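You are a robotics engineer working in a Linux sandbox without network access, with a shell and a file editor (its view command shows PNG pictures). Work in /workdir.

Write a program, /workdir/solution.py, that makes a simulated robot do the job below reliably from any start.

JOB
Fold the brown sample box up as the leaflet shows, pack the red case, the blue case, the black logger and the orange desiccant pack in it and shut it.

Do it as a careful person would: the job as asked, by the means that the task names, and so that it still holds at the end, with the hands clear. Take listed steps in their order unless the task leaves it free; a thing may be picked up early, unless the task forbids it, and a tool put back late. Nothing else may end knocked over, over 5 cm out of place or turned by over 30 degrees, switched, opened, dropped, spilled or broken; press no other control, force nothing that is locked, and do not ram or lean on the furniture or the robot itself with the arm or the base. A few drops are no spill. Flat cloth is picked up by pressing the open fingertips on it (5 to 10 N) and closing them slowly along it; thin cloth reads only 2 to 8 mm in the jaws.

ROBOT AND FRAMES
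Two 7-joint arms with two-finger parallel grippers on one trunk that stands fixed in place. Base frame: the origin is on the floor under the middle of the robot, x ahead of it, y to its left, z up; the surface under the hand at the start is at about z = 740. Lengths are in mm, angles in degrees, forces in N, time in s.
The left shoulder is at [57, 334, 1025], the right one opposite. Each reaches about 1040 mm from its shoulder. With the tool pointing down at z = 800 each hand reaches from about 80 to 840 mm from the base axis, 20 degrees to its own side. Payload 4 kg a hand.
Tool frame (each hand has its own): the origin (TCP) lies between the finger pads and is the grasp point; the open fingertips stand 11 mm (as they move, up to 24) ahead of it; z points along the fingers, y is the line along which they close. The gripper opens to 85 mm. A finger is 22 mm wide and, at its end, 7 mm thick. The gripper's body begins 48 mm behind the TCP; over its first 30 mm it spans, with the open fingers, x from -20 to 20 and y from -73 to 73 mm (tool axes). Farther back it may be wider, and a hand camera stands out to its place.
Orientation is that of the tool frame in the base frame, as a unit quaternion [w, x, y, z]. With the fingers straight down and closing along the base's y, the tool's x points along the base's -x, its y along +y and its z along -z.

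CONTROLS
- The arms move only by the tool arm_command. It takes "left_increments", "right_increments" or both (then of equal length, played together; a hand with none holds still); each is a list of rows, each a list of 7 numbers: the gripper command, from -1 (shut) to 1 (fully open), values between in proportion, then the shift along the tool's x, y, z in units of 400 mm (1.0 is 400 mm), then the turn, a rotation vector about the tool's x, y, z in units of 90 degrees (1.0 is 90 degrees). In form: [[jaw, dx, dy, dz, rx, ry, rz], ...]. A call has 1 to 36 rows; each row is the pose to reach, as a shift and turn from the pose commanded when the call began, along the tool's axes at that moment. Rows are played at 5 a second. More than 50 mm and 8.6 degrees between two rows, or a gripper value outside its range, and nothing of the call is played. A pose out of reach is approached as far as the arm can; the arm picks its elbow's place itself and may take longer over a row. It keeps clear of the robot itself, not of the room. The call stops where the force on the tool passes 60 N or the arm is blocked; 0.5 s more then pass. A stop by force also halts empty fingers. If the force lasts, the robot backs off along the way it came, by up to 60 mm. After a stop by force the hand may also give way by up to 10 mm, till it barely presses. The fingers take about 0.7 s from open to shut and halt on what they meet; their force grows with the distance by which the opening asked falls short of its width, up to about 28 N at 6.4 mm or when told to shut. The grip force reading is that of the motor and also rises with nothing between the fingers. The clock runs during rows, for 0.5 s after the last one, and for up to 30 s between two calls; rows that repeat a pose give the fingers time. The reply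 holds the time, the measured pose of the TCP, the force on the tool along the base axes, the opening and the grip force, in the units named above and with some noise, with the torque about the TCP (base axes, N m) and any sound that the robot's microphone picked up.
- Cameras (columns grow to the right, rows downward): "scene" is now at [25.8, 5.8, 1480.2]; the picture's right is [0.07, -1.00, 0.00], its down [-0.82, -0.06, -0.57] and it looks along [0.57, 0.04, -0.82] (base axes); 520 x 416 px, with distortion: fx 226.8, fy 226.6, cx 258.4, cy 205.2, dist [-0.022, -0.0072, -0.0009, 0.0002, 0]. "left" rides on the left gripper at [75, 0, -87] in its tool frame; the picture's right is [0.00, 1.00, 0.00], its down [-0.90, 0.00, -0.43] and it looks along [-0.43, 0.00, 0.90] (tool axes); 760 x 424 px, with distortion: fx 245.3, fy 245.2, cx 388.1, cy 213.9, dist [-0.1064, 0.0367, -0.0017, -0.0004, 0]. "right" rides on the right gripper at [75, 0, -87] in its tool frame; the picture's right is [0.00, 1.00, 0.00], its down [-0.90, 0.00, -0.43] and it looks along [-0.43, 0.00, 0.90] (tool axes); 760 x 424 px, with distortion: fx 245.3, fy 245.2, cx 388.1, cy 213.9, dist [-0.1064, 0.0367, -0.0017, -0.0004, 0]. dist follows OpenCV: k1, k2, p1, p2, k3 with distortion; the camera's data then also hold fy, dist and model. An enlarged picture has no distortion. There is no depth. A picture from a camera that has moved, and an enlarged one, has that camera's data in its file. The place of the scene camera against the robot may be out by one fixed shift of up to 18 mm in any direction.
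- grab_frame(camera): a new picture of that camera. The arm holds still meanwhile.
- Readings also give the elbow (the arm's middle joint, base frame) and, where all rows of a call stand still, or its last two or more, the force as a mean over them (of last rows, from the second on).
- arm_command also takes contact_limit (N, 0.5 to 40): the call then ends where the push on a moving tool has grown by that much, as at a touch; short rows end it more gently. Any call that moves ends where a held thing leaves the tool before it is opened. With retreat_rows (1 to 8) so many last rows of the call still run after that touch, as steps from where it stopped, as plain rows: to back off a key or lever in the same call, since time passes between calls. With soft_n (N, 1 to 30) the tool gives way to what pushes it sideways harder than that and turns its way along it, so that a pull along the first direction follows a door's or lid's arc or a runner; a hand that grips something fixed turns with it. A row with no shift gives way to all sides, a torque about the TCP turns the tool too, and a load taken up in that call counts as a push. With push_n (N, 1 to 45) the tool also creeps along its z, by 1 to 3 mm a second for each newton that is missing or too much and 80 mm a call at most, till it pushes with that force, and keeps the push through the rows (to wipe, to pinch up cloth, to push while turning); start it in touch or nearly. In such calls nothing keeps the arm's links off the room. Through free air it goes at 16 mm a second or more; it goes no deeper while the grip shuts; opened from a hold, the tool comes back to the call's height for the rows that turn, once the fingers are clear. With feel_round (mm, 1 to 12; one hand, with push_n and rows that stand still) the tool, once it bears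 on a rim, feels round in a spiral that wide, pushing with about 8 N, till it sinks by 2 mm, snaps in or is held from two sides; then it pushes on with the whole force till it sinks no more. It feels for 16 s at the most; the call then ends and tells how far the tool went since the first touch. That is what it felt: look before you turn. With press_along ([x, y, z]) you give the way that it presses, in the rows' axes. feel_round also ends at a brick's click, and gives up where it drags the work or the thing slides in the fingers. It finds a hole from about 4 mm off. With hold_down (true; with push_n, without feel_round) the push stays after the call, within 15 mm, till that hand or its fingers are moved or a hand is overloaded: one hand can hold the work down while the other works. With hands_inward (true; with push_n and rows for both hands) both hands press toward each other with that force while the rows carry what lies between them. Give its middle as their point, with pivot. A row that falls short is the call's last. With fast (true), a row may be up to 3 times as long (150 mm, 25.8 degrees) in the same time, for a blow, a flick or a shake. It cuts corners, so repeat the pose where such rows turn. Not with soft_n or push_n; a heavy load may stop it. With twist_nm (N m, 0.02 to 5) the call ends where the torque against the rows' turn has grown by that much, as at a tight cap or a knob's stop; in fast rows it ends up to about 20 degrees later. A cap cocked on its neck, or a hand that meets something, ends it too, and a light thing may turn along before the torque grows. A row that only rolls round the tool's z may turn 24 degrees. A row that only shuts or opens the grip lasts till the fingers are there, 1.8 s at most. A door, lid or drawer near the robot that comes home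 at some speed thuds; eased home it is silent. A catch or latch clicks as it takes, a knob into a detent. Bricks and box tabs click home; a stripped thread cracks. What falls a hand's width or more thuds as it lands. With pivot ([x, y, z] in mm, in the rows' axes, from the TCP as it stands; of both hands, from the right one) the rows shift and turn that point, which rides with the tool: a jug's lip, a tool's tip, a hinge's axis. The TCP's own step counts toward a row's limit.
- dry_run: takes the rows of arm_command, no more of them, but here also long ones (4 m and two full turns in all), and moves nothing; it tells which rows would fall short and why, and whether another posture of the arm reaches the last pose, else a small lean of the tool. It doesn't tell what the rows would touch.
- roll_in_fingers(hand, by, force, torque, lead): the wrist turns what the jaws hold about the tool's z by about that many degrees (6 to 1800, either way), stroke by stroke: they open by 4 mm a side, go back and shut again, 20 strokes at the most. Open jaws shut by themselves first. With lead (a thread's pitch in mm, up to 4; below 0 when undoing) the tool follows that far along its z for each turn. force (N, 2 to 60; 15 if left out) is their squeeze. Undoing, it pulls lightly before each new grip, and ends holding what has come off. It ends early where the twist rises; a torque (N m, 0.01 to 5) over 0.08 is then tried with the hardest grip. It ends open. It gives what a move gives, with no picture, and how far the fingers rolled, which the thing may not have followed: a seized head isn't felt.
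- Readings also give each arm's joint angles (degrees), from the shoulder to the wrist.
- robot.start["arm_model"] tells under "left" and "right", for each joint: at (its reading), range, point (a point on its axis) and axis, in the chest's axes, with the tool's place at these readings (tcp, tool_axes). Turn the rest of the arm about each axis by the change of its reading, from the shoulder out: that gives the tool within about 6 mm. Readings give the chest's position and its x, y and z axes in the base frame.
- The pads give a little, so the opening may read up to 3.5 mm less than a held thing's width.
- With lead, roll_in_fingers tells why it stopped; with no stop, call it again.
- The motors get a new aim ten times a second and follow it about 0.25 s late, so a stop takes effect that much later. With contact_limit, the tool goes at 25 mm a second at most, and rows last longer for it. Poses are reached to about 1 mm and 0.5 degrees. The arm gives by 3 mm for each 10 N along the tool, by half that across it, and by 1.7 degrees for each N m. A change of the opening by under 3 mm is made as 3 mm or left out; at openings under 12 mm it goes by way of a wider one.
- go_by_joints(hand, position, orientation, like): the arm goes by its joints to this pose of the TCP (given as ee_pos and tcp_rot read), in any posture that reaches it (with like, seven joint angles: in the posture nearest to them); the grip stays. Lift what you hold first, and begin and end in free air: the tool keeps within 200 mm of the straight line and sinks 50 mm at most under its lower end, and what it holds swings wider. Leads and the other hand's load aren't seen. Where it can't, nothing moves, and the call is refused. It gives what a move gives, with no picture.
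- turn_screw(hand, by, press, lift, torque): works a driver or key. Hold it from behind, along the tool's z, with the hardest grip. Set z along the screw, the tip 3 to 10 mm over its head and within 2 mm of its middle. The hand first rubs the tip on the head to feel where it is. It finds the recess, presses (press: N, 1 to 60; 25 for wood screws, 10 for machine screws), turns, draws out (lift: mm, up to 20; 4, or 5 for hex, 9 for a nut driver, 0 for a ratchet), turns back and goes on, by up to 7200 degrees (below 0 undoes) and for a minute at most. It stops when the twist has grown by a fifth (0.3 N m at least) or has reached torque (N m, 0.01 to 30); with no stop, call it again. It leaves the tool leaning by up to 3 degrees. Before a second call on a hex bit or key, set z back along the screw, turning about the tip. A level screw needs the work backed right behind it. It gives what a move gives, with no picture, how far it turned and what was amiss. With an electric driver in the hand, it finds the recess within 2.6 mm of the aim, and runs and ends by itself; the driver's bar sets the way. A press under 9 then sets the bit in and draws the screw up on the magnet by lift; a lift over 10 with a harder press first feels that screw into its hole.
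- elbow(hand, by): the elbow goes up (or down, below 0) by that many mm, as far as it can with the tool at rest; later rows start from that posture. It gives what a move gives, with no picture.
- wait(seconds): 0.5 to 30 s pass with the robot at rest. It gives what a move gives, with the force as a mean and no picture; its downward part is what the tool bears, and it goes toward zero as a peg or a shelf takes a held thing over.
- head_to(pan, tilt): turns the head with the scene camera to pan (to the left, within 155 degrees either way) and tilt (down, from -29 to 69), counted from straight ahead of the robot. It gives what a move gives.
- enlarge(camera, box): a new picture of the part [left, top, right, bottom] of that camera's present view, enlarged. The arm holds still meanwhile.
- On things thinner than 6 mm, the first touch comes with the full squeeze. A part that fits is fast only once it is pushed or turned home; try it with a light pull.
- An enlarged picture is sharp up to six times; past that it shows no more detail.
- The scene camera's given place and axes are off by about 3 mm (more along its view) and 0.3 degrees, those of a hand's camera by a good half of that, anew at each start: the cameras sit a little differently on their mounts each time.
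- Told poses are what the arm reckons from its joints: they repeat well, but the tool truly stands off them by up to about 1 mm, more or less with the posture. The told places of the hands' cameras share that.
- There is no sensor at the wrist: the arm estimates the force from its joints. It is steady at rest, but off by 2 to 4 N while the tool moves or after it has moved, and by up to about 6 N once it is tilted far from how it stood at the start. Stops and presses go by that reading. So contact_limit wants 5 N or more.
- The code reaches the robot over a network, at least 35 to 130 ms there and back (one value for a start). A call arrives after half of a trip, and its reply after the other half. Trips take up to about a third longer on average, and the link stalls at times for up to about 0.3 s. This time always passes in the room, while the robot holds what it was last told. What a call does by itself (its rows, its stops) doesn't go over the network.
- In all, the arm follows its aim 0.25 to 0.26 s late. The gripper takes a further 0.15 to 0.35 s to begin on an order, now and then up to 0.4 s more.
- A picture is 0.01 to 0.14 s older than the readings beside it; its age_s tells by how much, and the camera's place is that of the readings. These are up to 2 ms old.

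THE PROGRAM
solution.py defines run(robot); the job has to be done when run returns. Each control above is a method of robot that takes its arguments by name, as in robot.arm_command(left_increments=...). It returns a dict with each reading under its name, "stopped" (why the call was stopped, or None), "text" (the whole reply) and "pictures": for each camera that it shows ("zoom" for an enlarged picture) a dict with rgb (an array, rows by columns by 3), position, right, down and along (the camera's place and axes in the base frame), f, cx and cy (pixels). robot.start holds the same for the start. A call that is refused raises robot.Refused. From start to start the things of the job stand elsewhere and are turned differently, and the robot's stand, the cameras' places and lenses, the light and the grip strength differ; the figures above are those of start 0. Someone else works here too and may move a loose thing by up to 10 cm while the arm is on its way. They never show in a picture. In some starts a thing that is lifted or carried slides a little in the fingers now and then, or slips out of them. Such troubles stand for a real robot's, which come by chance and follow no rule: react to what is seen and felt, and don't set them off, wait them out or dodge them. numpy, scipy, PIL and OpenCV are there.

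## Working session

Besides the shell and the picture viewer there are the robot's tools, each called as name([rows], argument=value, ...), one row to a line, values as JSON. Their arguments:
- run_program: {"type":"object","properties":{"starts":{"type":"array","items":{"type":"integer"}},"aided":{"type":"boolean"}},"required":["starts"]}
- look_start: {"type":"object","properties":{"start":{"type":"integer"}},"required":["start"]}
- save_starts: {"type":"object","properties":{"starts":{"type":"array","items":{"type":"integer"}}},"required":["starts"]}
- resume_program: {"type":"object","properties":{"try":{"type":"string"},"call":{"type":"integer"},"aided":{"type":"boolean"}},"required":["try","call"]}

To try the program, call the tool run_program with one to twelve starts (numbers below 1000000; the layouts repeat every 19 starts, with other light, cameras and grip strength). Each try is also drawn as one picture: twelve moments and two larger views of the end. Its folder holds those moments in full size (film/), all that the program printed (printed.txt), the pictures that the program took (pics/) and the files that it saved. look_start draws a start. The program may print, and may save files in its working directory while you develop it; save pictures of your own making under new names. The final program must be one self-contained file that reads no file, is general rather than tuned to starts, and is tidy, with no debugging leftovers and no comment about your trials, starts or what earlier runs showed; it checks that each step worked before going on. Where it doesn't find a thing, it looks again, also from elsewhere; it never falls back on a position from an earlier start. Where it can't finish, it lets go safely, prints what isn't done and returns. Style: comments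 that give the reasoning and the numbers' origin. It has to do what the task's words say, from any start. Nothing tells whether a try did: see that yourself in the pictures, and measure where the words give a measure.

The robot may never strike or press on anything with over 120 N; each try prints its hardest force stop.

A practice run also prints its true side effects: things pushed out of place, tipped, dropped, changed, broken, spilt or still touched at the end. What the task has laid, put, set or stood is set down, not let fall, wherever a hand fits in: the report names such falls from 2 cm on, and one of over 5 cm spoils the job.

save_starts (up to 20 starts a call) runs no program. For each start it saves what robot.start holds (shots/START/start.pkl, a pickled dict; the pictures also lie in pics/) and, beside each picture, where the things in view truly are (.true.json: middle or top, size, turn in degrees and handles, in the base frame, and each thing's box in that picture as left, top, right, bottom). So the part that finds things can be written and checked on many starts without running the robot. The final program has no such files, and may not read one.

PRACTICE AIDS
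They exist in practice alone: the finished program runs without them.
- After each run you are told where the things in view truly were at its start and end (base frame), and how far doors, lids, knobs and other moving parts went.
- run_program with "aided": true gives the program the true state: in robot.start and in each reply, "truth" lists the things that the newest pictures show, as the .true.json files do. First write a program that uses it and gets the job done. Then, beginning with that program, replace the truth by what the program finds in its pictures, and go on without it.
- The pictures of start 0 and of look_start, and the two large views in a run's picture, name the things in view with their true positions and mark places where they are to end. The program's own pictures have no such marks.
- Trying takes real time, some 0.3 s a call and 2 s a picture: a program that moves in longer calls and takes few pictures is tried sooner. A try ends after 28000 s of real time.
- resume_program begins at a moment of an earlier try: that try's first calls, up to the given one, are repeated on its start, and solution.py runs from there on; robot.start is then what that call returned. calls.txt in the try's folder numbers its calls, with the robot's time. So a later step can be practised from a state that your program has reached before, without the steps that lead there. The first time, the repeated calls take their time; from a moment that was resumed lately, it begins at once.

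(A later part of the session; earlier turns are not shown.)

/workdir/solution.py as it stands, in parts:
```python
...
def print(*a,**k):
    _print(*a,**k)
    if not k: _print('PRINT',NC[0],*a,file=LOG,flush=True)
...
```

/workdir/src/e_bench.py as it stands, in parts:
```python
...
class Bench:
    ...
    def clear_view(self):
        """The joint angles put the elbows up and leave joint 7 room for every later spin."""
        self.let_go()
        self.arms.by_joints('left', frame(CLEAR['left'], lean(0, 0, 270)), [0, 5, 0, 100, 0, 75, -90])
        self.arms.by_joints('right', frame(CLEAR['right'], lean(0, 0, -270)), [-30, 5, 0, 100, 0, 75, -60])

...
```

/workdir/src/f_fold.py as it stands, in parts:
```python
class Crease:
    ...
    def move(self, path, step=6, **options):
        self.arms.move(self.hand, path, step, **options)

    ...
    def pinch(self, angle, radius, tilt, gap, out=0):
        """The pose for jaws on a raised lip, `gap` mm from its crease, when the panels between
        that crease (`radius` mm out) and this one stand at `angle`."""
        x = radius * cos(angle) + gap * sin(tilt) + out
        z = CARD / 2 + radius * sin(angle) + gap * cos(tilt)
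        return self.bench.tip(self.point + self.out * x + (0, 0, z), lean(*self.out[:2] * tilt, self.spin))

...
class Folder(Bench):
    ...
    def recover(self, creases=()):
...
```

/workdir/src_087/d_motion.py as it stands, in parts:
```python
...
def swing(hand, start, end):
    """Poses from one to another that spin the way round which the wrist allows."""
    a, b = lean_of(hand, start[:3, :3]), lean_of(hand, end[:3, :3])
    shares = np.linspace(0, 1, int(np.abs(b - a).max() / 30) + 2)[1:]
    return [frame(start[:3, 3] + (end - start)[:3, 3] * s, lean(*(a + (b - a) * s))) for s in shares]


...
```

```bash
cd /workdir; cat src/f_fold.py
```

```text
class Crease:
    """One hand working at one crease of the box.

    Places are given as x (outward from the crease), z (up) and t (along it).  `slant` leans
    the wrist along the crease, to keep it in reach or clear of the other hand.
    """

    def __init__(self, bench, hand, point, out, spin, length, slant=0):
        self.bench, self.arms, self.hand = bench, bench.arms, hand
        self.point, self.out = np.r_[point, 0.], np.r_[out, 0.]
        self.along = np.abs(self.out[[1, 0, 2]])
        self.spin, self.length, self.slant = spin, length, slant
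        self.clearances = cycle((0, .5, -.5))        # the arm errs by 0.5 mm, so each try differs

    def move(self, path, step=6, **options):
        self.arms.move(self.hand, path, step, **options)

    def finger(self, x, z, tilt=10, t=0, slant=None, jaws=0):
        """The pose that puts the edge of the fingertip which faces the crease at (x, z, t)."""
        slant = self.slant if slant is None else slant
        axes = lean(*(self.out * tilt + self.along * slant)[:2], self.spin)
        at = (0, -(7 + jaws / 2) * np.sign(axes[:, 1] @ self.out), tip_ahead(jaws) if jaws else TIP)
        return self.bench.tip(self.point + self.out * x + self.along * t + (0, 0, z), axes, at)

    def pinch(self, angle, radius, tilt, gap, out=0):
        """The pose for jaws on a raised lip, `gap` mm from its crease, when the panels between
        that crease (`radius` mm out) and this one stand at `angle`."""
        x = radius * cos(angle) + gap * sin(tilt) + out
        z = CARD / 2 + radius * sin(angle) + gap * cos(tilt)
        return self.bench.tip(self.point + self.out * x + (0, 0, z), lean(*self.out[:2] * tilt, self.spin))

    def take(self, radius, jaws, gap):
        """Grips a lip that stands 15 to 35 degrees up from a flat panel.

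        Sliding in from outside, 3 mm over the table, the lower finger lifts it to lie between the pads.
        """
        low = 6 + .28 * jaws
        self.move([self.pinch(0, radius, 30, 60, 30), self.pinch(0, radius, 30, low, 34)], 10, jaws=jaws)
        self.move([self.pinch(0, radius, 30, low, 14), self.pinch(0, radius, 30, gap + 2)])
        self.move([self.pinch(0, radius, 30, gap)] * 3, jaws=0)
        self.check_grip()

    def check_grip(self):
        if not 1.5 < self.arms.opening(self.hand) < 7:
            raise Failed('the jaws do not have the card')

    def crack(self, top=55, via=None):
        """Gets a flat panel off the table; tells whether the pad kept hold of it.

        No finger fits under 3 mm of card, so the outer finger's pad, leaning back 14 degrees,
        presses 14 N on the cut edge and rides up on an arc, taking the edge along by friction.
        """
        bench, hand, length = self.bench, self.hand, self.length
        axes = lean(*self.along[:2] * self.slant, 0) @ lean(0, 0, 0).T @ lean(*self.out[:2] * 14, self.spin)
        jaws = 22 + abs(self.slant) / 3.5        # so wide that the inner finger stays off the card
        at = (0, jaws / 2 * np.sign(axes[:, 1] @ self.out), tip_ahead(jaws))

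        def pad(x, z):
            return bench.tip(self.point + self.out * x + (0, 0, z + ground), axes, at)

        def pad_now():
            p = bench.tip_now(hand, at) - self.point
            return p @ self.out, p[2] - ground

        # With the fingertip's lowest corner on the table, the pad overlaps the edge by only 1.3 mm.
        ground = 1 + 10 * abs(sin(self.slant))
        bench.go(hand, pad(length + 8, 10), jaws, via=via)
        idle, sag = bench.force(hand) @ self.out, pad_now()[1] - 10
        if carry(bench.box.frame(), self.point + self.out * length)[0] > bench.table_edge + 25:
            # So the table is felt for, and the finger starts in pressed 1.8 mm down on it.
            self.move(pad(length + 7, -3.5 - sag), 4)
            ground += max(pad_now()[1], -.5) - sag
        else:
            # Here it would catch on the table's own edge, so it comes in level with the top instead;
            # a slanted finger meets that edge with its corner alone, and needs 1 mm more.
            self.move(pad(length + 7, 1 - sag), 4)
            ground += .8 + abs(self.slant) / 35 + next(self.clearances) - (pad_now()[1] - 1 + sag)
        squeeze = 3
        for i in range(6):
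            self.move(pad(length - squeeze, -1.8 + .5 * min(i, 2)), 2)
            felt = bench.force(hand) @ self.out - idle
            if felt > 13 or i == 5:
                break
            give = pad_now()[0] - length + squeeze
            squeeze += np.clip((14.5 - felt) * max(give, 1) / max(felt, 3), 1.5, 6)
        edge = pad_now()[0]
        if felt > 8:
            # The aim stays as far inside the edge's arc as the arm gave way under the push.
            radius = 2 * length - squeeze - edge - .5
            self.move([pad(edge - length + radius * cos(a), radius * sin(a) - 1.2)
                       for a in np.linspace(0, top, 11)[1:]], 2)
            felt = bench.force(hand) @ self.out - idle
            self.arms.wait(5)
        x, z = pad_now()
        self.move([pad(x + 6, z + 6), pad(length + 14, max(z, 25) + 12)])
        return felt > 5

    def lift(self, start=20):
        """The shut fingertips go behind the raised edge, clear of the table, and stand the panel up."""
        length = self.length

        def height(angle):
            return max(length * sin(angle) - 7, 3 + 11 * abs(sin(self.slant)))

        self.move([self.finger(length + 14, length)] * 3, 10, jaws=0)
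        self.move([self.finger(length + 8, height(start))]
                  + [self.finger(length * cos(a) - 4, height(a)) for a in np.linspace(start, 90, 12)])

    def overfold(self, peak, t=0, slant=None, deeper=0):
        """Card springs back to about 0.6 of the angle at which it was held for 8 s."""
        slant = self.slant if slant is None else slant
        radius = self.length - 6

        def pose(angle, down=0):
            share = min(1, (angle - 85) / 15)
            return self.finger(radius * cos(angle) + .15 * down, CARD / 2 + radius * sin(angle) - down,
                               t=t * share, slant=self.slant + (slant - self.slant) * share)

        self.move([pose(a) for a in np.linspace(min(95, peak), peak, 10)])
        if deeper:
            self.move(pose(peak, deeper), 3)
        self.arms.wait(8)
        self.move([pose(a) for a in np.linspace(peak, min(100, peak), 5)]
                  + [self.finger(25, radius + 3, t=t, slant=slant),
                     self.finger(30, self.length + 20, t=t, slant=slant)], 8)


# What each stage asks of the box's place: its most awkward hand poses (hand, fingertip, lean
# of the wrist), the spots that card, fingers or grippers sweep, and the u at which the nearest
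# panel to be lifted ends.
TRAY_POSES = [('left', (0, 10, 0), (0, 20)), ('left', (155, 108, 90), (15, 15)),
              ('left', (0, 70, 110), (0, 0)), ('right', (-132, -105, 13), (0, -40))]
BLANK_SPOTS = [(140, 130), (140, 0), (140, -130), (127, -261), (70, -322), (-70, -322), (86, 186), (-86, 186)]
FIRST_WORK = TRAY_POSES + [('left', (-137, -5, 10), (-14, 15))], BLANK_SPOTS, -140
TRAY_WORK = TRAY_POSES, BLANK_SPOTS + [(184, 30), (184, -30), (172, 130), (172, -130), (0, 222)], 0
LID_WORK = ([('left', (0, -225, 90), (0, 20)), ('left', (37, -31, 80), (0, 0)),
             ('right', (-135, -215, 0), (-14, -42))],
            [(172, -185), (172, -245), (0, -360), (93, 90), (0, 90), (-93, 90)], -126.5)


class Folder(Bench):
    """The leaflet's steps."""

    def until(self, what, done, action, tries=4, will_do=None, creases=()):
        """Repeats an action until a measurement says that it has worked.

        `will_do` is a milder test, for when the tries have run out; `creases` are those that a
        broken-off action may have left at any angle.
        """
        for _ in range(tries):
            if done():
                return
            try:
                action()
            except Failed as trouble:
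                print(f'{what}: {trouble}')
                self.recover(creases)
        if not (done() or will_do and will_do()):
            raise Failed(f'{what} did not work')

    def bend(self, crease, angle, action, also=(), least=None, tries=4):
        """Works at a crease until it is seen to rest beyond `angle`, or in the end beyond `least`."""
        self.until(f'folding the {crease}', lambda: self.box[crease] > angle, action, tries,
                   lambda: self.box[crease] > (least or angle), [crease, *also])

    def recover(self, creases=()):
        self.let_go()
        if self.room is not None:       # the box has been found
            self.park('right', height=230)
            self.level_tray()
            self.park('left', height=230)
            self.look(**{name: self.box[name] for name in creases})
            if self.work and self.box['back wall'] + self.box['flap'] < 15:     # it can still be slid
                self.slide(self.work)

    def measure(self, name, expected):
        self.look(**{name: expected})

    def fold_side(self, end):
        name, hand = f'{END[end]} side', 'left' if end < 0 else 'right'
        sign = SIDE[hand]
        # Near the robot the wrist also leans left, away from the right shoulder.
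        crease = Crease(self, hand, (91.5 * end, -5 * sign), (end, 0), 270 * sign, 48.5, 15 * (end < 0))

        def fold():
            self.hold(OTHER[hand], -10 * sign)
            self.brace((end, 0))
            if self.box[name] < 15:
                raised_up = crease.crack(via=150 * sign)
                self.measure(name, 24 * raised_up)
            if self.box[name] >= 15:
                crease.lift()
                crease.overfold(146, 50 * sign, 15 * sign if end < 0 else 10 * sign, deeper=10)
                # At 146 degrees the ears meet the blank and are bent back a little.
                self.look(**{name: 87, f'{END[end]} front ear': -15, f'{END[end]} back ear': -15})

        self.bend(name, 76, fold, least=70)

    def fold_ear(self, end, way):
        """A fingertip sweeps the ear about its upright crease, to 148 degrees so that it rests at 86."""
        name = f'{END[end]} {"front" if way > 0 else "back"} ear'
        hand = 'left' if way > 0 else 'right'
        tilt = 15 if end > 0 else 30 if way > 0 else 40     # near the robot, lean clear of the shoulder

        def pose(angle, gap=0, z=13 if tilt > 30 else 9):
            out = np.array([-end * sin(angle), way * cos(angle), 0])
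            face = np.array([end * cos(angle), way * sin(angle), 0])
            off = CARD / 2 + np.abs(face[:2]) @ (7, 10) + gap
            axes = lean(15 * (face[0] if end > 0 else max(face[0], 0)), way * tilt, 270 * way)
            return self.tip((93 * end, 78.3 * way, z) + out * (44 if way > 0 else 40) + face * off, axes)

        def fold():
            self.hold(*(('right', -35, 36) if way > 0 else ('left', 10)))
            start = min(-22, self.box[name])
            self.go(hand, pose(start, 12), 0, via=150 * way)
            self.arms.move(hand, [pose(a) for a in np.linspace(start, 148, 13)], 6)
            self.arms.wait(8)
            self.arms.move(hand, [pose(a) for a in np.linspace(148, 70, 5)] + [pose(70, 5, 75)], 8)
            self.measure(name, 86)

        self.bend(name, 60, fold)

    def raise_front(self):
        self.bend('front wall', 25, self.pull_front_up, ['inner wall'])

    def lock_front(self):
        # Unless its tabs are in, the wall springs back to about 50 degrees.
        self.bend('front wall', 78, self.roll_front_in, ['wall top', 'inner wall'])

    def raise_back(self):
        self.bend('back wall', 15, self.pull_back_up, ['flap'])

    def is_shut(self):
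        return self.box['back wall'] > 78 and self.box['lid'] > 86

    def shut(self):
        def close():
            if self.box['back wall'] > 78 and self.box['lid'] > 74:     # the flap is behind the front wall
                self.go('right', self.on_lid(62), 0, 150)
            else:
                self.tuck_lid_in()
            self.press_lid_home()

        self.until('shutting the lid', self.is_shut, close, creases=['back wall', 'lid', 'flap'])

    def pull_front_up(self):
        """The left hand takes the inner wall and with it stands the front wall up."""
        self.hold('right', -35, 36)
        self.brace((0, 1))
        lip = Crease(self, 'left', (0, 133), (0, 1), 0, 50.3)
        wall = Crease(self, 'left', (0, 81.5), (0, 1), 0, 48)
        if self.box['inner wall'] + self.box['wall top'] < 15:
            raised_up = lip.crack(62)
            self.measure('inner wall', 24 * raised_up)
        if self.box['inner wall'] + self.box['wall top'] < 15:
            return
        wall.take(55, 40, 22)
        wall.move([wall.pinch(a, 55, 30 - a / 3, 22) for a in np.linspace(0, 90, 16)[1:]])
        self.arms.wait(6)
        wall.move([wall.pinch(a, 55, 25, 22) for a in (75, 60)])
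        self.arms.grip('left', 30)
        wall.move([wall.pinch(60, 55, 25, 72), wall.pinch(60, 55, 10, 72, 50)], 10)
        self.look(front_wall=50, wall_top=0, inner_wall=10)

    def roll_front_in(self):
        """Rolls the inner wall over the ears and presses its tabs into their slots."""
        self.hold('right', -35, 36)
        wall = Crease(self, 'left', (0, 81.5), (0, 1), 0, 48)

        def on_wall(angle, radius, jaws, gap=0):
            """The outer pad flat on the wall's outside, its tip `radius` mm from the crease."""
            off = 2 + gap
            point = 0, 81.5 + radius * cos(angle) + off * sin(angle), radius * sin(angle) - off * cos(angle)
            return self.tip(point, lean(0, 90 - angle, 0), (0, jaws / 2, tip_ahead(jaws)))

        if self.box['wall top'] + self.box['inner wall'] < 55:
            # With the jaws 46 mm open the inner finger rolls the lip over the wall's top, 53 mm up,
            # and the outer finger comes down outside the wall and keeps it upright.
            self.go('left', wall.finger(75, 62, jaws=46), 46)
            wall.move([wall.finger(88 * cos(a), 88 * sin(a), jaws=46) for a in np.linspace(50, 90, 6)])
            wall.move([wall.finger(38 * cos(a), 53 + 38 * sin(a), max(0, (180 - a) / 9), jaws=46)
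                       for a in np.linspace(95, 200, 22)], 5)
        else:
            # The lip is curled over already.  The jaws come down along the leaning wall, the inner
            # finger on to the lip, and stand the wall up between them.
            start = self.box['front wall']
            self.go('left', on_wall(start, 100, 38, 6), 38)
            wall.move([on_wall(start, 42, 38, 6), *(on_wall(a, 42, 38) for a in np.linspace(start, 90, 7))])
        try:
            # Going down, the jaws close on both walls and bring the inner one upright.
            for jaws, z in ((38, 38), (33, 31), (28, 25), (22, 20), (15, 17), (7, 15)):
                wall.move(on_wall(90, z, jaws), 3, jaws=jaws)
            if self.arms.opening('left') > 32:       # the two walls stand only 10 mm apart
                raise Failed('the inner wall does not go down')
            self.press_tabs_in()
        finally:
            # Unless its tabs are in, the wall springs open and would wedge itself between the jaws.
            wall.move([self.tip((0, 78, 15), lean(0, 0, 0))] * 4, jaws=85)
        self.park('left')
        self.look(front_wall=90, wall_top=92, inner_wall=88)

    def press_tabs_in(self):
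        """While the left jaws squeeze both walls together, the right hand presses on their top."""
        self.holder = None
        axes, back = lean(22, -28, -270), lean(0, -36, -270)
        self.arms.move('right', [self.tip((0, -35, 30), back), self.tip((0, -35, 80), back),
                                 self.tip((65, 0, 80), axes), self.tip((65, 78, 75), axes)])
        self.look(['right'], front_wall=90, wall_top=52, inner_wall=120)
        self.press('right', self.tip((65, 78, 52), axes), 44)       # the tabs click at 20 to 35 N
        self.arms.grip('left', 24)          # rid of the pads' friction, they go right home
        self.arms.move('right', self.tip((65, 78, 75), axes), 5)
        self.park('right')

    def pull_back_up(self):
        """The right hand takes the flap and with it creases the back wall; then the lid is laid flat."""
        lip = Crease(self, 'right', (0, -282.5), (0, -1), -180, 39.5)
        wall = Crease(self, 'right', (0, -81.5), (0, -1), -180, 48.5)
        self.park('right', 380)
        self.hold('left', -225, height=130)
        self.brace((0, -1))
        if self.box['flap'] < 15:
            raised_up = lip.crack(via=-380)
            self.measure('flap', 24 * raised_up)
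        if self.box['flap'] < 15:
            return
        wall.take(201, 32, 19)
        self.box['flap'] = 60
        self.hold('left', 10, 22)
        wall.check_grip()
        arc = [wall.pinch(a, 201, 30 - a / 3, 19) for a in np.linspace(0, 90, 16)]
        wall.move(arc[1:], 15)
        self.arms.wait(6)
        # Held flat again, a crease would lose its set.  So the tray is let go and tips up
        # by 32 degrees while the lid is laid down for its own creases.
        self.holder = None
        axes = lean(0, 22, 270)
        self.arms.move('left', [self.tip((0, 10, 90), axes), self.tip((0, 120, 220), axes)], 20)
        wall.move(arc[-2::-1], 15)
        self.box.lid_down, self.box['back wall'] = True, 32
        self.hold('left', -210, height=220)
        self.arms.grip('right', 26)
        wall.move(wall.pinch(0, 201, 30, 60, 10), 10)
        self.look(back_wall=32, flap=32)

    def lid_arc(self):
        """The left fingertip's way from the pinned lid up to where it is clear of the free one."""
        return [self.tip((0, -81.5 - 128 * cos(a), 10 + 128 * sin(a)), lean(0, 20, 270))
                for a in range(0, 61, 15)]

    def hold_lid(self):
        """Pins the lid down again, if a mishap has let it up."""
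        if not self.box.lid_down:
            self.park('right', 380)
            self.go('left', self.lid_arc()[-1], 0, 220)
            self.arms.move('left', self.lid_arc()[::-1], 10)
            self.press('left', self.tip((0, -210, 0), lean(0, 20, 270)), 27)
            self.holder, self.box.lid_down = ('left', -210), True
            self.look(back_wall=32)

    def fold_flap(self):
        """The flap is folded to only 55 degrees: its spring against the inner wall keeps the lid shut."""
        crease = Crease(self, 'right', (0, -282.5), (0, -1), -180, 39.5)

        def fold():
            self.hold_lid()
            crease.lift(30)
            crease.overfold(96)
            self.measure('flap', 55)

        self.bend('flap', 43, fold, least=35)

    def fold_wing(self, end):
        name = f'{END[end]} wing'
        # The near wing lies by the right shoulder, so the wrist has to lean far out.
        crease = Crease(self, 'right', (87.5 * end, -215), (end, 0), -270, 39, -42 * (end < 0))

        def fold():
            self.hold_lid()
            self.brace((end, 0))
            if self.box[name] < 12:
                raised_up = crease.crack(via=-350)
                self.measure(name, 22 * raised_up)
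            if self.box[name] >= 12:
                crease.lift()
                crease.overfold(157 if end > 0 else 150, -25, -20 if end > 0 else None)
                self.measure(name, 94)

        # Under 88 degrees a wing would land on the side wall; so short a panel is read to about 7.
        self.bend(name, 86, fold, least=78, tries=5)

    def level_tray(self):
        """Lid and tray nearly balance, so the tray may stay tipped up with nothing holding the lid.

        A fingertip sweeps through where its front wall would then be, 50 mm over a level one.
        """
        if self.box.lid_down:
            self.go('left', self.tip((0, -20, 100), lean(0, 20, 270)), 0)
            self.arms.move('left', self.tip((0, 70, 100), lean(0, 20, 270)), 8)
        self.holder, self.box.lid_down = None, False

    def release_lid(self):
        """The left hand lets the lid rise slowly, so that the tray settles and does not jump."""
        self.park('right', 380)
        if self.box.lid_down:
            self.arms.move('left', self.lid_arc(), 10)
        self.level_tray()
        self.park('left')
        self.look(back_wall=31)

    def on_lid(self, angle):
        """The right fingertip on the lid's outside, 80 mm from its crease, with the back wall upright."""
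        normal = np.array([0, -cos(angle), sin(angle)])
        point = (-15, -81.5 + 80 * sin(angle), 50 + 80 * cos(angle)) + normal * CARD / 2
        return self.touch(point, normal, lean(0, -35, -270))

    def tuck_lid_in(self):
        """Raises the back wall, swings the lid over and tucks the flap in behind the front wall."""
        move, on_lid, up = self.arms.move, self.on_lid, (0, 0, 1)
        left, right = lean(0, 25, 270), lean(0, -35, -270)

        def under_lid(angle, radius):
            point = (-15, -81.5 - radius * cos(angle), CARD / 2 + radius * sin(angle))
            return self.touch(point, (0, -sin(angle), -cos(angle)), right)

        def on_flap(lid, flap, gap=0):
            """The fingertip's edge on the flap's outside, 21 mm from its crease."""
            both = lid + flap
            point = np.array([15, -81.5 + 152.5 * sin(lid) + 21 * sin(both),
                              50 + 152.5 * cos(lid) + 21 * cos(both)])
            point += (CARD / 2 + gap) * np.array([0, -cos(both), sin(both)])
            return self.tip(point, lean(0, 15, 270), (-10, 0, TIP))

        def behind(gap):
            return self.touch((-15, -83 - gap, 40), (0, -1, 0), right)

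        # The left hand steadies the box on the front wall's top, outside the flap's way.
        self.go('left', self.touch((45, 86, 62), up, left), 0)
        self.look(['left'])
        move('left', [self.touch((45, 86, z), up, left) for z in (62, 40)], 4)
        self.go('right', self.tip((-15, -330, 14), right), 0, 220)
        move('right', [self.tip((-15, -275, 12), right), *(under_lid(a, 185) for a in np.linspace(10, 85, 10)),
                       under_lid(85, 130), under_lid(93, 130)], 15)
        self.arms.wait(8)
        move('right', [on_lid(a) for a in np.linspace(5, 50, 10)], 8)
        move('left', [self.tip((45, 100, 70), left), self.tip((45, 125, 150), left)], 20)
        move('right', [on_lid(55), on_lid(60)], 8)
        self.look(back_wall=90, lid=57)
        # The left finger takes the lid over by its flap; the right one becomes a stop behind the box.
        move('left', [on_flap(50, 60, 25), on_flap(60, 60, 5), on_flap(62, 62)], 10)
        move('right', [on_lid(45), self.tip((-15, -115, 100), right), behind(20)], 15)
        self.look(back_wall=90, lid=61, flap=62)
        move('right', behind(0), 8)
        # Bent to 106 degrees, the flap's edge clears the inner wall on its way down.
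        move('left', [on_flap(*a) for a in ((63, 75), (64, 90), (65, 106), (72, 106), (77, 105), (80, 103))], 4)
        # Let go now, the lid might ride up again.  So the left finger, still at the flap, pins the
        # box by its front wall, which frees the right one to come on top of the lid.
        move('left', frame((0, 0, -6)) @ on_flap(80, 103), 3)
        move('right', [behind(15), self.tip((-15, -105, 85), right), on_lid(62)], 15)
        move('right', [on_lid(70), on_lid(79)], 5)
        move('left', [on_flap(80, 103), on_flap(80, 103, 20), frame((0, 0, 50)) @ on_flap(80, 103, 30)], 6)

    def press_lid_home(self):
        self.arms.move('right', [self.on_lid(85), self.on_lid(91)], 3)
        self.arms.wait(8)
        self.arms.move('right', self.on_lid(70), 5)
        for hand in HANDS:
            self.park(hand)
        self.look(back_wall=88, lid=92, flap=85)
        if not self.is_shut():
            self.look(back_wall=50, lid=40, flap=58)        # where it springs back to
```

```bash
cd /workdir; cat src/g_pack.py src/h_run.py; sed -n 1,40p src/a_geometry.py
```

```text
class Packer(Folder):
    """Packing, with the left hand: the goods lie on its side."""

    # Middles of the patches of table in which a thing is looked for.
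    PATCHES = [(x, y) for y in (160, -140, -440) for x in (430, 710)]

    def __init__(self, robot):
        super().__init__(robot)
        self.seen = {}              # name: Thing, where each of the goods was last known to be
        self.slots = {}             # name: (u, v) of its place in the box, in the order of packing
        self.carried = None         # (name, size between the jaws)

    def in_box_frame(self, name, points=(0, 0, 0)):
        """(u, v) of points given in a thing's own frame, whose x runs along its length."""
        return carry(inv(self.box.frame()) @ flat_frame(*self.seen[name][:3]), points)[..., :2]

    def floor_at(self, x, y):
        u, v, _ = carry(inv(self.box.frame()), (x, y, 0))
        if abs(u) < 92 and abs(v) < 82:
            return TABLE_Z + CARD
        return BOARD_Z if self.room_at(x, y) == 0 else TABLE_Z

    def locate(self, name, near):
        """Searches the table, from `near` outward: with the scene camera, then with the left hand's."""
        patches = [near] + sorted(self.PATCHES, key=lambda p: norm(np.subtract(p, near)))
        self.arms.rise('left', 150)
        self.go('left', frame(CLEAR['left'], lean(0, 0, 180)))
        for middle in patches:
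            found = find_thing(self.zoom([(*middle, BOARD_Z)], 215), name, middle, 205, self.floor_at(*middle))
            if found:
                return found
        for middle in patches[:5]:
            self.hover(*middle, 90, 310)        # over the leaflet, which is 270 mm high
            search = self.view('left'), name, middle, 205, self.floor_at(*middle)
            found = find_thing(*search) or find_fallen(*search)
            if found:
                return found
        raise Failed(f'the {name} is not to be seen')

    def sight(self, name):
        """Finds a thing afresh, with the left hand's camera right over it.

        Where glare blinds that camera, two searches from farther off that agree will do.
        """
        searched = False
        for _ in range(5):
            x, y, yaw, width, _ = self.seen[name]
            self.hover(x, y, yaw, jaws=width + 14)
            search = self.view('left'), name, (x, y), 130, self.floor_at(x, y)
            near = find_thing(*search) or find_fallen(*search)
            self.seen[name] = near or self.locate(name, (x, y))
            moved = norm(np.subtract(self.seen[name][:2], (x, y)))
            if near and moved < 25:
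                return
            if searched and moved < 6:
                return self.hover(*self.seen[name][:3])
            searched = not near
        raise Failed(f'the {name} cannot be made out')

    def spin_for(self, x, y, yaw, camera=60):
        """The spin that closes the jaws across `yaw`, with the camera about so many degrees left of
        the arm's line: there it is clear of the leaflet, and joint 7 is clear of its ends."""
        dx, dy = (x, y) - SHOULDER['left'][:2]
        middle = min(215, 180 + camera + np.degrees(np.arctan2(dy, dx)))
        return middle + wrap(yaw - middle, 180)

    def corner(self, pose):
        """Where the left hand turns on its way to a pose, so as to pass in front of the leaflet."""
        right, left = sorted((self.arms.aim['left'], pose), key=lambda m: m[1, 3])
        x, y, z = left[:3, 3]
        return frame((min(x, right[0, 3]) if y > right[1, 3] + 70 else x, y, max(z, right[2, 3])), left[:3, :3])

    def hover(self, x, y, yaw, height=150, jaws=None):
        """The left hand goes over a place, or as near to it as it reaches at that height."""
        away = np.array([x, y]) - SHOULDER['left'][:2]
        limit = np.sqrt(695 ** 2 - (height + 25) ** 2)
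        x, y = SHOULDER['left'][:2] + away * np.clip(norm(away), 260, limit) / norm(away)
        pose = frame((x, y, TABLE_Z + height), lean(0, 0, self.spin_for(x, y, yaw)))
        self.arms.rise('left', height)
        self.go('left', raised(self.corner(pose), height), jaws)
        self.go('left', pose)

    def take(self, name, axes, size):
        """Grips a thing across its side of this size, with the fingertips 3 mm over the board."""
        x, y = self.seen[name][:2]
        jaws = min(85, size + (10 if self.floor_at(x, y) == TABLE_Z + CARD else 14))
        z = max(self.floor_at(x, y) + 3, TABLE_Z + 7) + 11 * abs(axes[2, 0])
        pose = frame((x, y, z), axes) @ frame((0, 0, -tip_ahead(size)))
        above = frame((0, 0, self.seen[name].height + 11)) @ pose
        self.go('left', above, jaws, 85)
        if self.arms.move('left', pose, 4, contact_limit=8):
            self.arms.move('left', above)
            raise Failed(f'the fingers landed on something by the {name}')
        # 12 mm short gives the full squeeze; shut on nothing, the tips would swing down on the board.
        self.arms.grip('left', size - 12)
        if abs(self.arms.opening('left') - size + 1) > 5:
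            self.arms.grip('left', jaws)
            raise Failed(f'the jaws missed the {name}')
        self.carried = name, size

    def follow(self, name):
        """A thing that the left hand has moved is next looked for under that hand."""
        x, y = self.arms.pose('left')[:2, 3]
        self.seen[name] = self.seen[name]._replace(x=x, y=y)

    def bear(self, path):
        """Carries what the left hand holds along a path; stops at once if it slips out."""
        name, size = self.carried
        for pose in path:
            rows = self.arms.rows('left', swing('left', self.arms.aim['left'], pose), 25)
            stopped = self.arms.play({'left': rows})
            self.follow(name)
            if 'left the tool' in str(stopped) or self.arms.opening('left') < size - 7:
                self.carried = None
                raise Failed(f'the {name} slipped out of the fingers')
            if stopped:
                raise Failed(f'the hand with the {name} was stopped: {stopped}')

    def lower(self, depth):
        """Goes down until the carried thing meets something; tells the fingertips' height then."""
        self.arms.move('left', frame((0, 0, -depth)) @ self.arms.aim['left'], 2, contact_limit=5)
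        return carry(self.arms.pose('left'), (0, 0, tip_ahead(self.carried[1])))[2]

    def release(self):
        self.arms.grip('left', min(85, self.carried[1] + 8))
        self.carried = None
        self.arms.rise('left', 90)

    def bring_near(self, name, excess):
        """A thing out of the upright hand's reach is first moved along the table with a leaning one."""
        x, y, yaw, width, _ = self.seen[name]
        away = np.array([x, y]) - SHOULDER['left'][:2]
        # The wrist can lean only about the jaws' line, so they take the sides that face across the arm.
        ways = [np.array([cos(a), sin(a)]) for a in (yaw, yaw + 90)]
        k = int(abs(ways[1] @ away) > abs(ways[0] @ away))
        way = -ways[k] * excess * norm(away) / (ways[k] @ away)
        tilt = np.clip(np.degrees(np.arcsin(min(1, norm(way) / WRIST))), 12, 35)
        axes = lean(*way / norm(way) * tilt, self.spin_for(x, y, yaw + 90 * k, camera=0))
        self.take(name, axes, GOODS[name][0] if k else width)
        lifted = frame((0, 0, 14)) @ self.arms.aim['left']
        self.bear([lifted, frame((*way, 0)) @ lifted])
        self.lower(26)
        self.release()

    def drag(self, name, way):
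        """Slides a thing by (u, v) under one fingertip, where the walls leave the jaws no room."""
        start = self.in_box_frame(name) + 4 * way / norm(way)
        self.go('left', self.tip((*start, 62), lean(0, 0, 270)), 0, 90)
        if self.arms.move('left', self.tip((*start, 8), lean(0, 0, 270)), 2, contact_limit=6):
            pressed = frame((0, 0, -4)) @ self.arms.aim['left']        # about 10 N
            self.arms.move('left', [pressed, frame(self.box.frame()[:3, :2] @ way) @ pressed], 3)
            self.follow(name)
        self.arms.rise('left', 90)

    def put_in(self, name):
        thing, (u, v) = self.seen[name], self.slots[name]
        self.take(name, lean(0, 0, self.spin_for(*thing[:3])), thing.width)
        # Fingertips 68 mm up carry a thing just over the 52 mm walls.
        at, axes = (0, 0, tip_ahead(thing.width)), lean(0, 0, 180)
        self.bear([raised(self.arms.aim['left'], 68 + at[2])])
        self.look([])
        self.bear([self.corner(self.tip((u, v, 68), axes, at)), self.tip((u, v, 68), axes, at)])
        # If it has slid in the fingers, it may come down on its neighbour: try farther from that.
        for shift in (0, 4, 8):
            over = self.tip((u + np.sign(u) * shift, v, 32), axes, at)
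            self.bear([raised(self.arms.aim['left'], 32 + at[2]), over])
            if self.lower(34) < TABLE_Z + CARD + 15:
                return self.release()
        raise Failed(f'the {name} does not go down into its place')

    def corners(self, name):
        length, width = GOODS[name][0], self.seen[name].width
        return self.in_box_frame(name, [(*c, 0) for c in rect(-length / 2, length / 2, -width / 2, width / 2)])

    def is_inside(self, name):
        """Whether it lies in the box, clear of where the wings and the flap come down."""
        u, v = self.corners(name).T
        return np.abs(u).max() < 80 and v.min() > -68 and v.max() < 62

    def is_packed(self, name):
        """Looks whether it lies in its own place, so that it leaves room for the others."""
        self.sight(name)
        off = np.abs(self.corners(name) - self.slots[name])
        return self.is_inside(name) and (off < (GOODS[name][0] / 2 + 6, 27)).all()

    def pack(self, name):
        """The next move that brings a thing toward its place, wherever it has come to lie."""
        middle, tray = self.in_box_frame(name), np.array([92, 82])
        fingers = self.in_box_frame(name, [(0, side * (self.seen[name].width / 2 + 12), 0) for side in (-1, 1)])
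        reach = norm(self.seen[name][:2] - SHOULDER['left'][:2])
        outside = middle - middle.clip(-tray, tray)
        if not outside.any() and norm(self.slots[name] - middle) > 12:
            self.drag(name, self.slots[name] - middle)
        elif outside.any() and (np.abs(fingers) < tray + 20).all(1).any():
            self.drag(name, outside * 35 / norm(outside))
        elif outside.any() and not 255 < reach < 700:
            self.bring_near(name, reach - np.clip(reach, 290, 680))
        else:
            self.put_in(name)

    def let_go(self):
        if self.carried:
            self.lower(80)
            self.release()
        super().let_go()

    def plan(self):
        """Finds the goods and gives each its turn and its place in the box."""
        near = self.PATCHES[0]
        for name in GOODS:
            self.seen[name] = self.locate(name, near)
            near = self.seen[name][:2]
        # Nearest first and back row first, so that none is carried over another.  But one that is
        # too near for the arm waits until there is room to move it out.
        too_near = {name: norm(thing[:2] - SHOULDER['left'][:2]) < 265 for name, thing in self.seen.items()}
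        for name in sorted(GOODS, key=lambda name: (too_near[name], self.seen[name].x)):
            column = GOODS[name][3]
            self.slots[name] = np.array([column, ROWS[any(u == column for u, _ in self.slots.values())]])

    def pack_all(self):
        if not self.slots:
            self.plan()
        for name in [*self.slots] * 2:          # the second round finds any that a later one has pushed aside
            self.until(f'packing the {name}', lambda: self.is_packed(name), lambda: self.pack(name),
                       tries=9, will_do=lambda: self.is_inside(name))


def steps(job):
    """The job in the leaflet's order: each step's name, method and arguments."""
    return [
        ('find the blank', job.survey),
        ('slide the blank into reach', job.slide, FIRST_WORK),
        ('fold the near side up', job.fold_side, -1),
        ('make room for the far side', job.slide, TRAY_WORK),
        ('fold the far side up', job.fold_side, 1),
        ('fold the far back ear in', job.fold_ear, 1, -1),
        ('fold the near back ear in', job.fold_ear, -1, -1),
        ('fold the far front ear in', job.fold_ear, 1, 1),
        ('fold the near front ear in', job.fold_ear, -1, 1),
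        ('raise the front wall', job.raise_front),
        ('roll the inner wall in and lock it', job.lock_front),
        ('slide the tray into reach', job.slide, LID_WORK),
        ('raise the back wall', job.raise_back),
        ("fold the lid's flap", job.fold_flap),
        ("fold the lid's far wing", job.fold_wing, 1),
        ("fold the lid's near wing", job.fold_wing, -1),
        ('let the lid up', job.release_lid),
        ('pack the goods', job.pack_all),
        ('shut the lid', job.shut),
    ]


def attempt(job, name, method, *arguments):
    """Does one step, a second time if need be; tells whether it is done."""
    for again in (False, True):
        try:
            if again:
                job.recover()
            method(*arguments)
            return True
        except Exception as trouble:        # whatever it is, the hands must not be left on the work
            print(f'Could not {name}: {trouble}.')
    return False


def run(robot):
    job = Packer(robot)
    todo = steps(job)
    while todo and attempt(job, *todo[0]):
        todo.pop(0)
    if not todo:
        print('The box is folded, packed and shut.')
        return
    try:
        job.let_go()
    except Failed as trouble:
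        print(f'Could not lift the hands clear: {trouble}.')
    print('Not done: ' + '; '.join(name for name, *_ in todo) + '.')
"""Fold the brown sample box, pack the four goods in it and shut it.

A jointed model of the blank is fitted to the pictures before and after each
action.  That tells where the box stands and how far each crease is folded, so
an action is repeated until it is seen to have worked.  One hand pins the card
down while the other folds; each crease is overbent, as card springs back.

Lengths are in mm, angles in degrees, forces in N.  The box frame has its origin
on the table under the middle of the base; v points to the front wall (the
robot's left) and u away from the robot.
"""
from collections import namedtuple
from itertools import cycle

import cv2
import numpy as np
from scipy.spatial.transform import Rotation

TABLE_Z = 740.0
HANDS = ('left', 'right')
SIDE = {'left': 1, 'right': -1}          # which way along v each hand's shoulder lies
OTHER = {'left': 'right', 'right': 'left'}
inv = np.linalg.inv
norm = np.linalg.norm


class Failed(Exception):
    """A step did not work and cannot be made good."""


def sin(deg):
    return np.sin(np.radians(deg))


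def cos(deg):
    return np.cos(np.radians(deg))


def wrap(deg, period=360):
    return (deg + period / 2) % period - period / 2
```

```bash
cd /workdir; cat mkf.sh mk.py; sed -n 80,139p src/dev.py
```

```text
python3 mk.py 99 && sed -i "s/;OVER={}\$/;OVER={'faults':$1}/" solution.py && grep -n "^STOP=" solution.py | cut -c1-100
# usage: mk.py [stop] [run-dir first]   builds the development solution.py
import sys,glob,pickle,zlib,base64
src=''.join(open(f).read() for f in sorted(glob.glob('src/[a-h]_*.py')))
src=src.replace('    return np.median(np.abs(r)) < 1 and','    box.quality = len(r), np.median(np.abs(r)), spread\n    return np.median(np.abs(r)) < 1 and')
a=sys.argv[1:];stop=int(a[0]) if a else 99;state='';first=0;call=0
if len(a)>1:
    d=glob.glob(f'runs/{a[1]}*')[0];first=int(a[2]);s=pickle.load(open(d+'/states.pkl','rb'))[first];call=int(a[3]) if len(a)>3 else s['call']
    state=base64.b64encode(zlib.compress(pickle.dumps(s))).decode();print('resume',d[5:],'call',call)
open('solution.py','w').write(src+f'STOP={stop};FIRST={first};RESUME_CALL={call};STATE={state!r};OVER={a[4] if len(a)>4 else {}}\n'+open('src/dev.py').read())
compile(open('solution.py').read(),'s','exec')
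    d={k:v for k,v in j.__dict__.items() if k not in('arms','box','cameras','overview','seen')}
    if j.room is not None: d['room']=np.uint8(j.room.clip(0,40).round())
    return dict(d=d,box=dict(j.box.values),lid_down=j.box.lid_down,cams={k:(dict(c.values),c.green) for k,c in j.cameras.items()},aim=dict(j.arms.aim),jaws=dict(j.arms.jaws),
      ov=j.overview and {k:getattr(j.overview,k) for k in('focal','centre','told','shape')},call=NC[0])
def run(robot):
    j=JOB[0]=Packer(robot);S={}
    if STATE:
        s=pickle.loads(zlib.decompress(base64.b64decode(STATE)));j.__dict__.update(s['d']);j.room=np.float32(j.room);j.box.values.update(s['box']);j.box.lid_down=s['lid_down']
        for k,(v,g) in s['cams'].items(): j.cameras[k].values.update(v);j.cameras[k].green=g
        j.arms.aim,j.arms.jaws=s['aim'],s['jaws'];j.overview=View.__new__(View);j.overview.__dict__.update(s['ov']);j.overview.camera=j.cameras['scene']
    if STATE and s['call']!=RESUME_CALL:
        j.arms.aim={h:j.arms.pose(h) for h in HANDS};j.arms.jaws={h:j.arms.opening(h) for h in HANDS};j.holder=None;j.box.values.update(OVER);j.recover(list(OVER))
    try:
        for i,(name,step,*args) in enumerate(steps(j)):
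            if i<FIRST or (STOP==50 and i not in(0,1,17)): continue
            S[i]=state(j);pickle.dump(S,open('states.pkl','wb'))
            if i>=STOP: break
            log('=====',i,name,'call',NC[0],'t',j.arms.state.get('clock'));ok=attempt(j,name,step,*args);report(j,'DONE')
            if not ok: raise Failed('gave up')
            if i==0: log('edge',j.table_edge,'places',*[np.array(j.best_place(w)) for w in(FIRST_WORK,TRAY_WORK,LID_WORK)]);cv2.imwrite('room.png',np.uint8(j.room.clip(0,60)*4))
        print('finished',NC[0])
    except Failed as e:
        log('FAILED',e);print('FAILED',i,name,e,NC[0])
if OVER.get('edge'):
    OVER={}
    _bp=Bench.best_place;_aw=Bench.awkwardness;RNG=np.random.default_rng(int(time.time()*1000)%100000);INS={id(FIRST_WORK):(140,RNG.uniform(0,14)),id(LID_WORK):(126.5,RNG.uniform(2,16))}
    def aw(s,work,x,y,yaw=0):
        c=_aw(s,work,x,y,yaw)
        if id(work) in INS and s.table_edge>(190 if work is LID_WORK else 235): c=c+((x-s.table_edge-sum(INS[id(work)]))/2)**2
        return c
    Bench.awkwardness=aw;log('insets',INS.values())
if OVER.get('blind'):
    OVER={}
    def blind(f): return lambda view,*a: None if view.told[2,3]<1020 else f(view,*a)
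    find_thing,find_fallen=blind(find_thing),blind(find_fallen)

if OVER.get('faults'):
    RATE=OVER['faults'];OVER={};RNG=np.random.default_rng(int(time.time()*1000)%1000003);LASTF=[0];_play2=Arms.play;_rec=Folder.recover;INREC=[0]
    def rec(s,*a):
        INREC[0]=1
        try: _rec(s,*a)
        finally: INREC[0]=0
    Folder.recover=rec
    def play2(s,rows,**k):
        j=JOB[0];f=sys._getframe(1);names=[]
        while f: names.append(f.f_code.co_name);f=f.f_back
        rate=RATE*(4 if 'tuck_lid_in' in names else 1 if j.holder else 0)
        if INREC[0] or NC[0]-LASTF[0]<45 or len(rows)>1 or RNG.random()>rate: return _play2(s,rows,**k)
        (h,r),=rows.items();n=RNG.integers(1,len(r)+1);_play2(s,{h:r[:n]},**k);LASTF[0]=NC[0]
        _play2(s,{g:[s.pose(g)]*2 for g in HANDS})
        log('FAULT',NC[0],n,len(r),[x for x in names if x not in('move','<lambda>','until','bend')][:3]);return 'FAKE'
    Arms.play=play2
_att=attempt
def attempt(job,name,method,*a):
    def m(*a):
        try: method(*a)
        except Failed: raise
        except Exception:
            import traceback;log('BUG',traceback.format_exc());raise
    return _att(job,name,m,*a)
```

```bash
cd /workdir; python3 - <<'E'
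import re
p='src/f_fold.py';s=open(p).read()
old="""        self.move([self.pinch(0, radius, 30, 60, 30), self.pinch(0, radius, 30, low, 34)], 10, jaws=jaws)
"""
new="""        approach = swing(self.hand, self.arms.aim[self.hand], self.pinch(0, radius, 30, 60, 30))
        self.move([*approach, self.pinch(0, radius, 30, low, 34)], 10, jaws=jaws)
"""
assert old in s;open(p,'w').write(s.replace(old,new))
p='src/h_run.py';s=open(p).read()
old="""            if again:
                job.recover()
"""
new="""            if again:
                job.clear_view()        # this also unwinds an arm that has run into a joint's end
                job.recover()
"""
assert old in s;open(p,'w').write(s.replace(old,new))
E
python3 mk.py 12 091_start1929 9 207 "{'inner wall':29}"
```

```text
resume 091_start1929 call 207
```

resume_program(try="091_start1929", call=207, aided=true)

```text
start 1929: the program ran to its end; ended at 519 s after 77 calls; force stops 0; side effects: none; picture: runs/092_start1929/film.png
truly, at the start (base frame, mm): brown sample box middle [445.0, -183.0, 741.0], turned 149.0 degrees; red case middle [432.0, 126.0, 755.0], turned -74.0 degrees; brown sample box inside top [445.0, -184.0, 743.0], turned 149.0 degrees; blue case middle [502.0, 143.0, 755.0], turned -81.0 degrees; black logger middle [572.0, 160.0, 754.0], turned -75.0 degrees; orange desiccant pack middle [642.0, 176.0, 755.0], turned -79.0 degrees; brown sample box front wall middle [499.0, -92.0, 741.0], turned to -0.0 degrees (shut 90.0, open 0.0); brown sample box wall top middle [513.0, -68.0, 741.0], turned to -0.0 degrees (shut 90.0, open 0.0); brown sample box left front ear middle [600.0, -149.0, 741.0], turned to -0.0 degrees (shut 90.0, open 0.0); brown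 sample box inner wall middle [527.0, -45.0, 741.0], turned to 0.0 degrees (shut 90.0, open 0.0); leaflet middle [739.0, -205.0, 873.0], turned -88.0 degrees; brown sample box left side middle [545.0, -241.0, 741.0], turned to 0.0 degrees (shut 90.0, open 0.0); brown sample box right front ear middle [401.0, -31.0, 741.0], turned to -0.0 degrees (shut 90.0, open 0.0); manifold y valve middle [582.0, 429.0, 785.0], turned 90.0 degrees; goods board middle [537.0, 151.0, 743.0], turned -77.0 degrees; brown sample box right side middle [346.0, -124.0, 741.0], turned to 0.0 degrees (shut 90.0, open 0.0)
truly, at the end (base frame, mm): brown sample box middle [422.0, -137.0, 741.0], turned 180.0 degrees; red case middle [432.0, 126.0, 755.0], turned -74.0 degrees; brown sample box inside top [422.0, -138.0, 743.0], turned 180.0 degrees; blue case middle [502.0, 143.0, 755.0], turned -81.0 degrees; black logger middle [572.0, 160.0, 754.0], turned -75.0 degrees; orange desiccant pack middle [642.0, 176.0, 755.0], turned -79.0 degrees; brown sample box wall top middle [423.0, -58.0, 789.0], turned to 93.3 degrees (shut 90.0, open 0.0); brown sample box inner wall middle [423.0, -62.0, 765.0], turned to 85.9 degrees (shut 90.0, open 0.0); brown sample box front wall middle [423.0, -55.0, 766.0], turned to 89.4 degrees (shut 90.0, open 0.0); brown sample box right front ear middle [361.0, -58.0, 766.0], turned to 89.6 degrees (shut 90.0, open 0.0); brown sample box lid flap middle [420.0, -439.0, 742.0], turned to 0.0 degrees (shut 90.0, open 0.0); brown sample box right side middle [331.0, -136.0, 766.0], turned to 89.8 degrees (shut 90.0, open 0.0); brown sample box left side middle [514.0, -137.0, 766.0], turned to 89.8 degrees (shut 90.0, open 0.0); brown sample box lid middle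 [421.0, -343.0, 741.0], turned to -0.0 degrees (shut 90.0, open 0.0); brown sample box right back ear middle [357.0, -217.0, 766.0], turned to 85.2 degrees (shut 90.0, open 0.0); brown sample box left back ear middle [487.0, -216.0, 766.0], turned to 89.3 degrees (shut 90.0, open 0.0)
truly, parts that move: brown sample box front wall turns from 90 (shut) to 0 (open) degrees: -0 at the start, -0.2 to 90.6 on the way, 89.4 at the end; brown sample box wall top turns from 90 (shut) to 0 (open) degrees: -0 at the start, -3.1 to 95 on the way, 93.3 at the end; brown sample box left front ear turns from 90 (shut) to 0 (open) degrees: -0 at the start, -26.7 to 145.5 on the way, 89.6 at the end; brown sample box inner wall turns from 90 (shut) to 0 (open) degrees: 0 at the start, -0.5 to 125.9 on the way, 85.9 at the end; brown sample box left side turns from 90 (shut) to 0 (open) degrees: 0 at the start, 0 to 145.7 on the way, 89.8 at the end; brown sample box right front ear turns from 90 (shut) to 0 (open) degrees: -0 at the start, -59.8 to 146.5 on the way, 89.6 at the end; brown sample box right side turns from 90 (shut) to 0 (open) degrees: 0 at the start, 0 to 155 on the way, 89.8 at the end; brown sample box back wall turns from 90 (shut) to 0 (open) degrees: -0 at the start, -1.5 to 1.4 on the way, -0.1 at the end
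finished 284
```

```bash
cd /workdir; cat src/[a-h]_*.py > solution.py; cp solution.py final_093.py; rm -rf src_093; cp -r src src_093; python3 -c "import ast,sys;ast.parse(open('solution.py').read());import solution;print('ok')"; python3 -m pyflakes solution.py 2>&1 | head; wc -l solution.py; grep -n "open(\|pickle\|truth\|FAULT" solution.py; ls runs | grep -o 'start19[4-9][0-9]' | sort -u | tr '\n' ' '
```

```text
ok
python3.13: No module named pyflakes
1703 solution.py
start1942 start1943 start1944 start1946 start1953 start1955 
```

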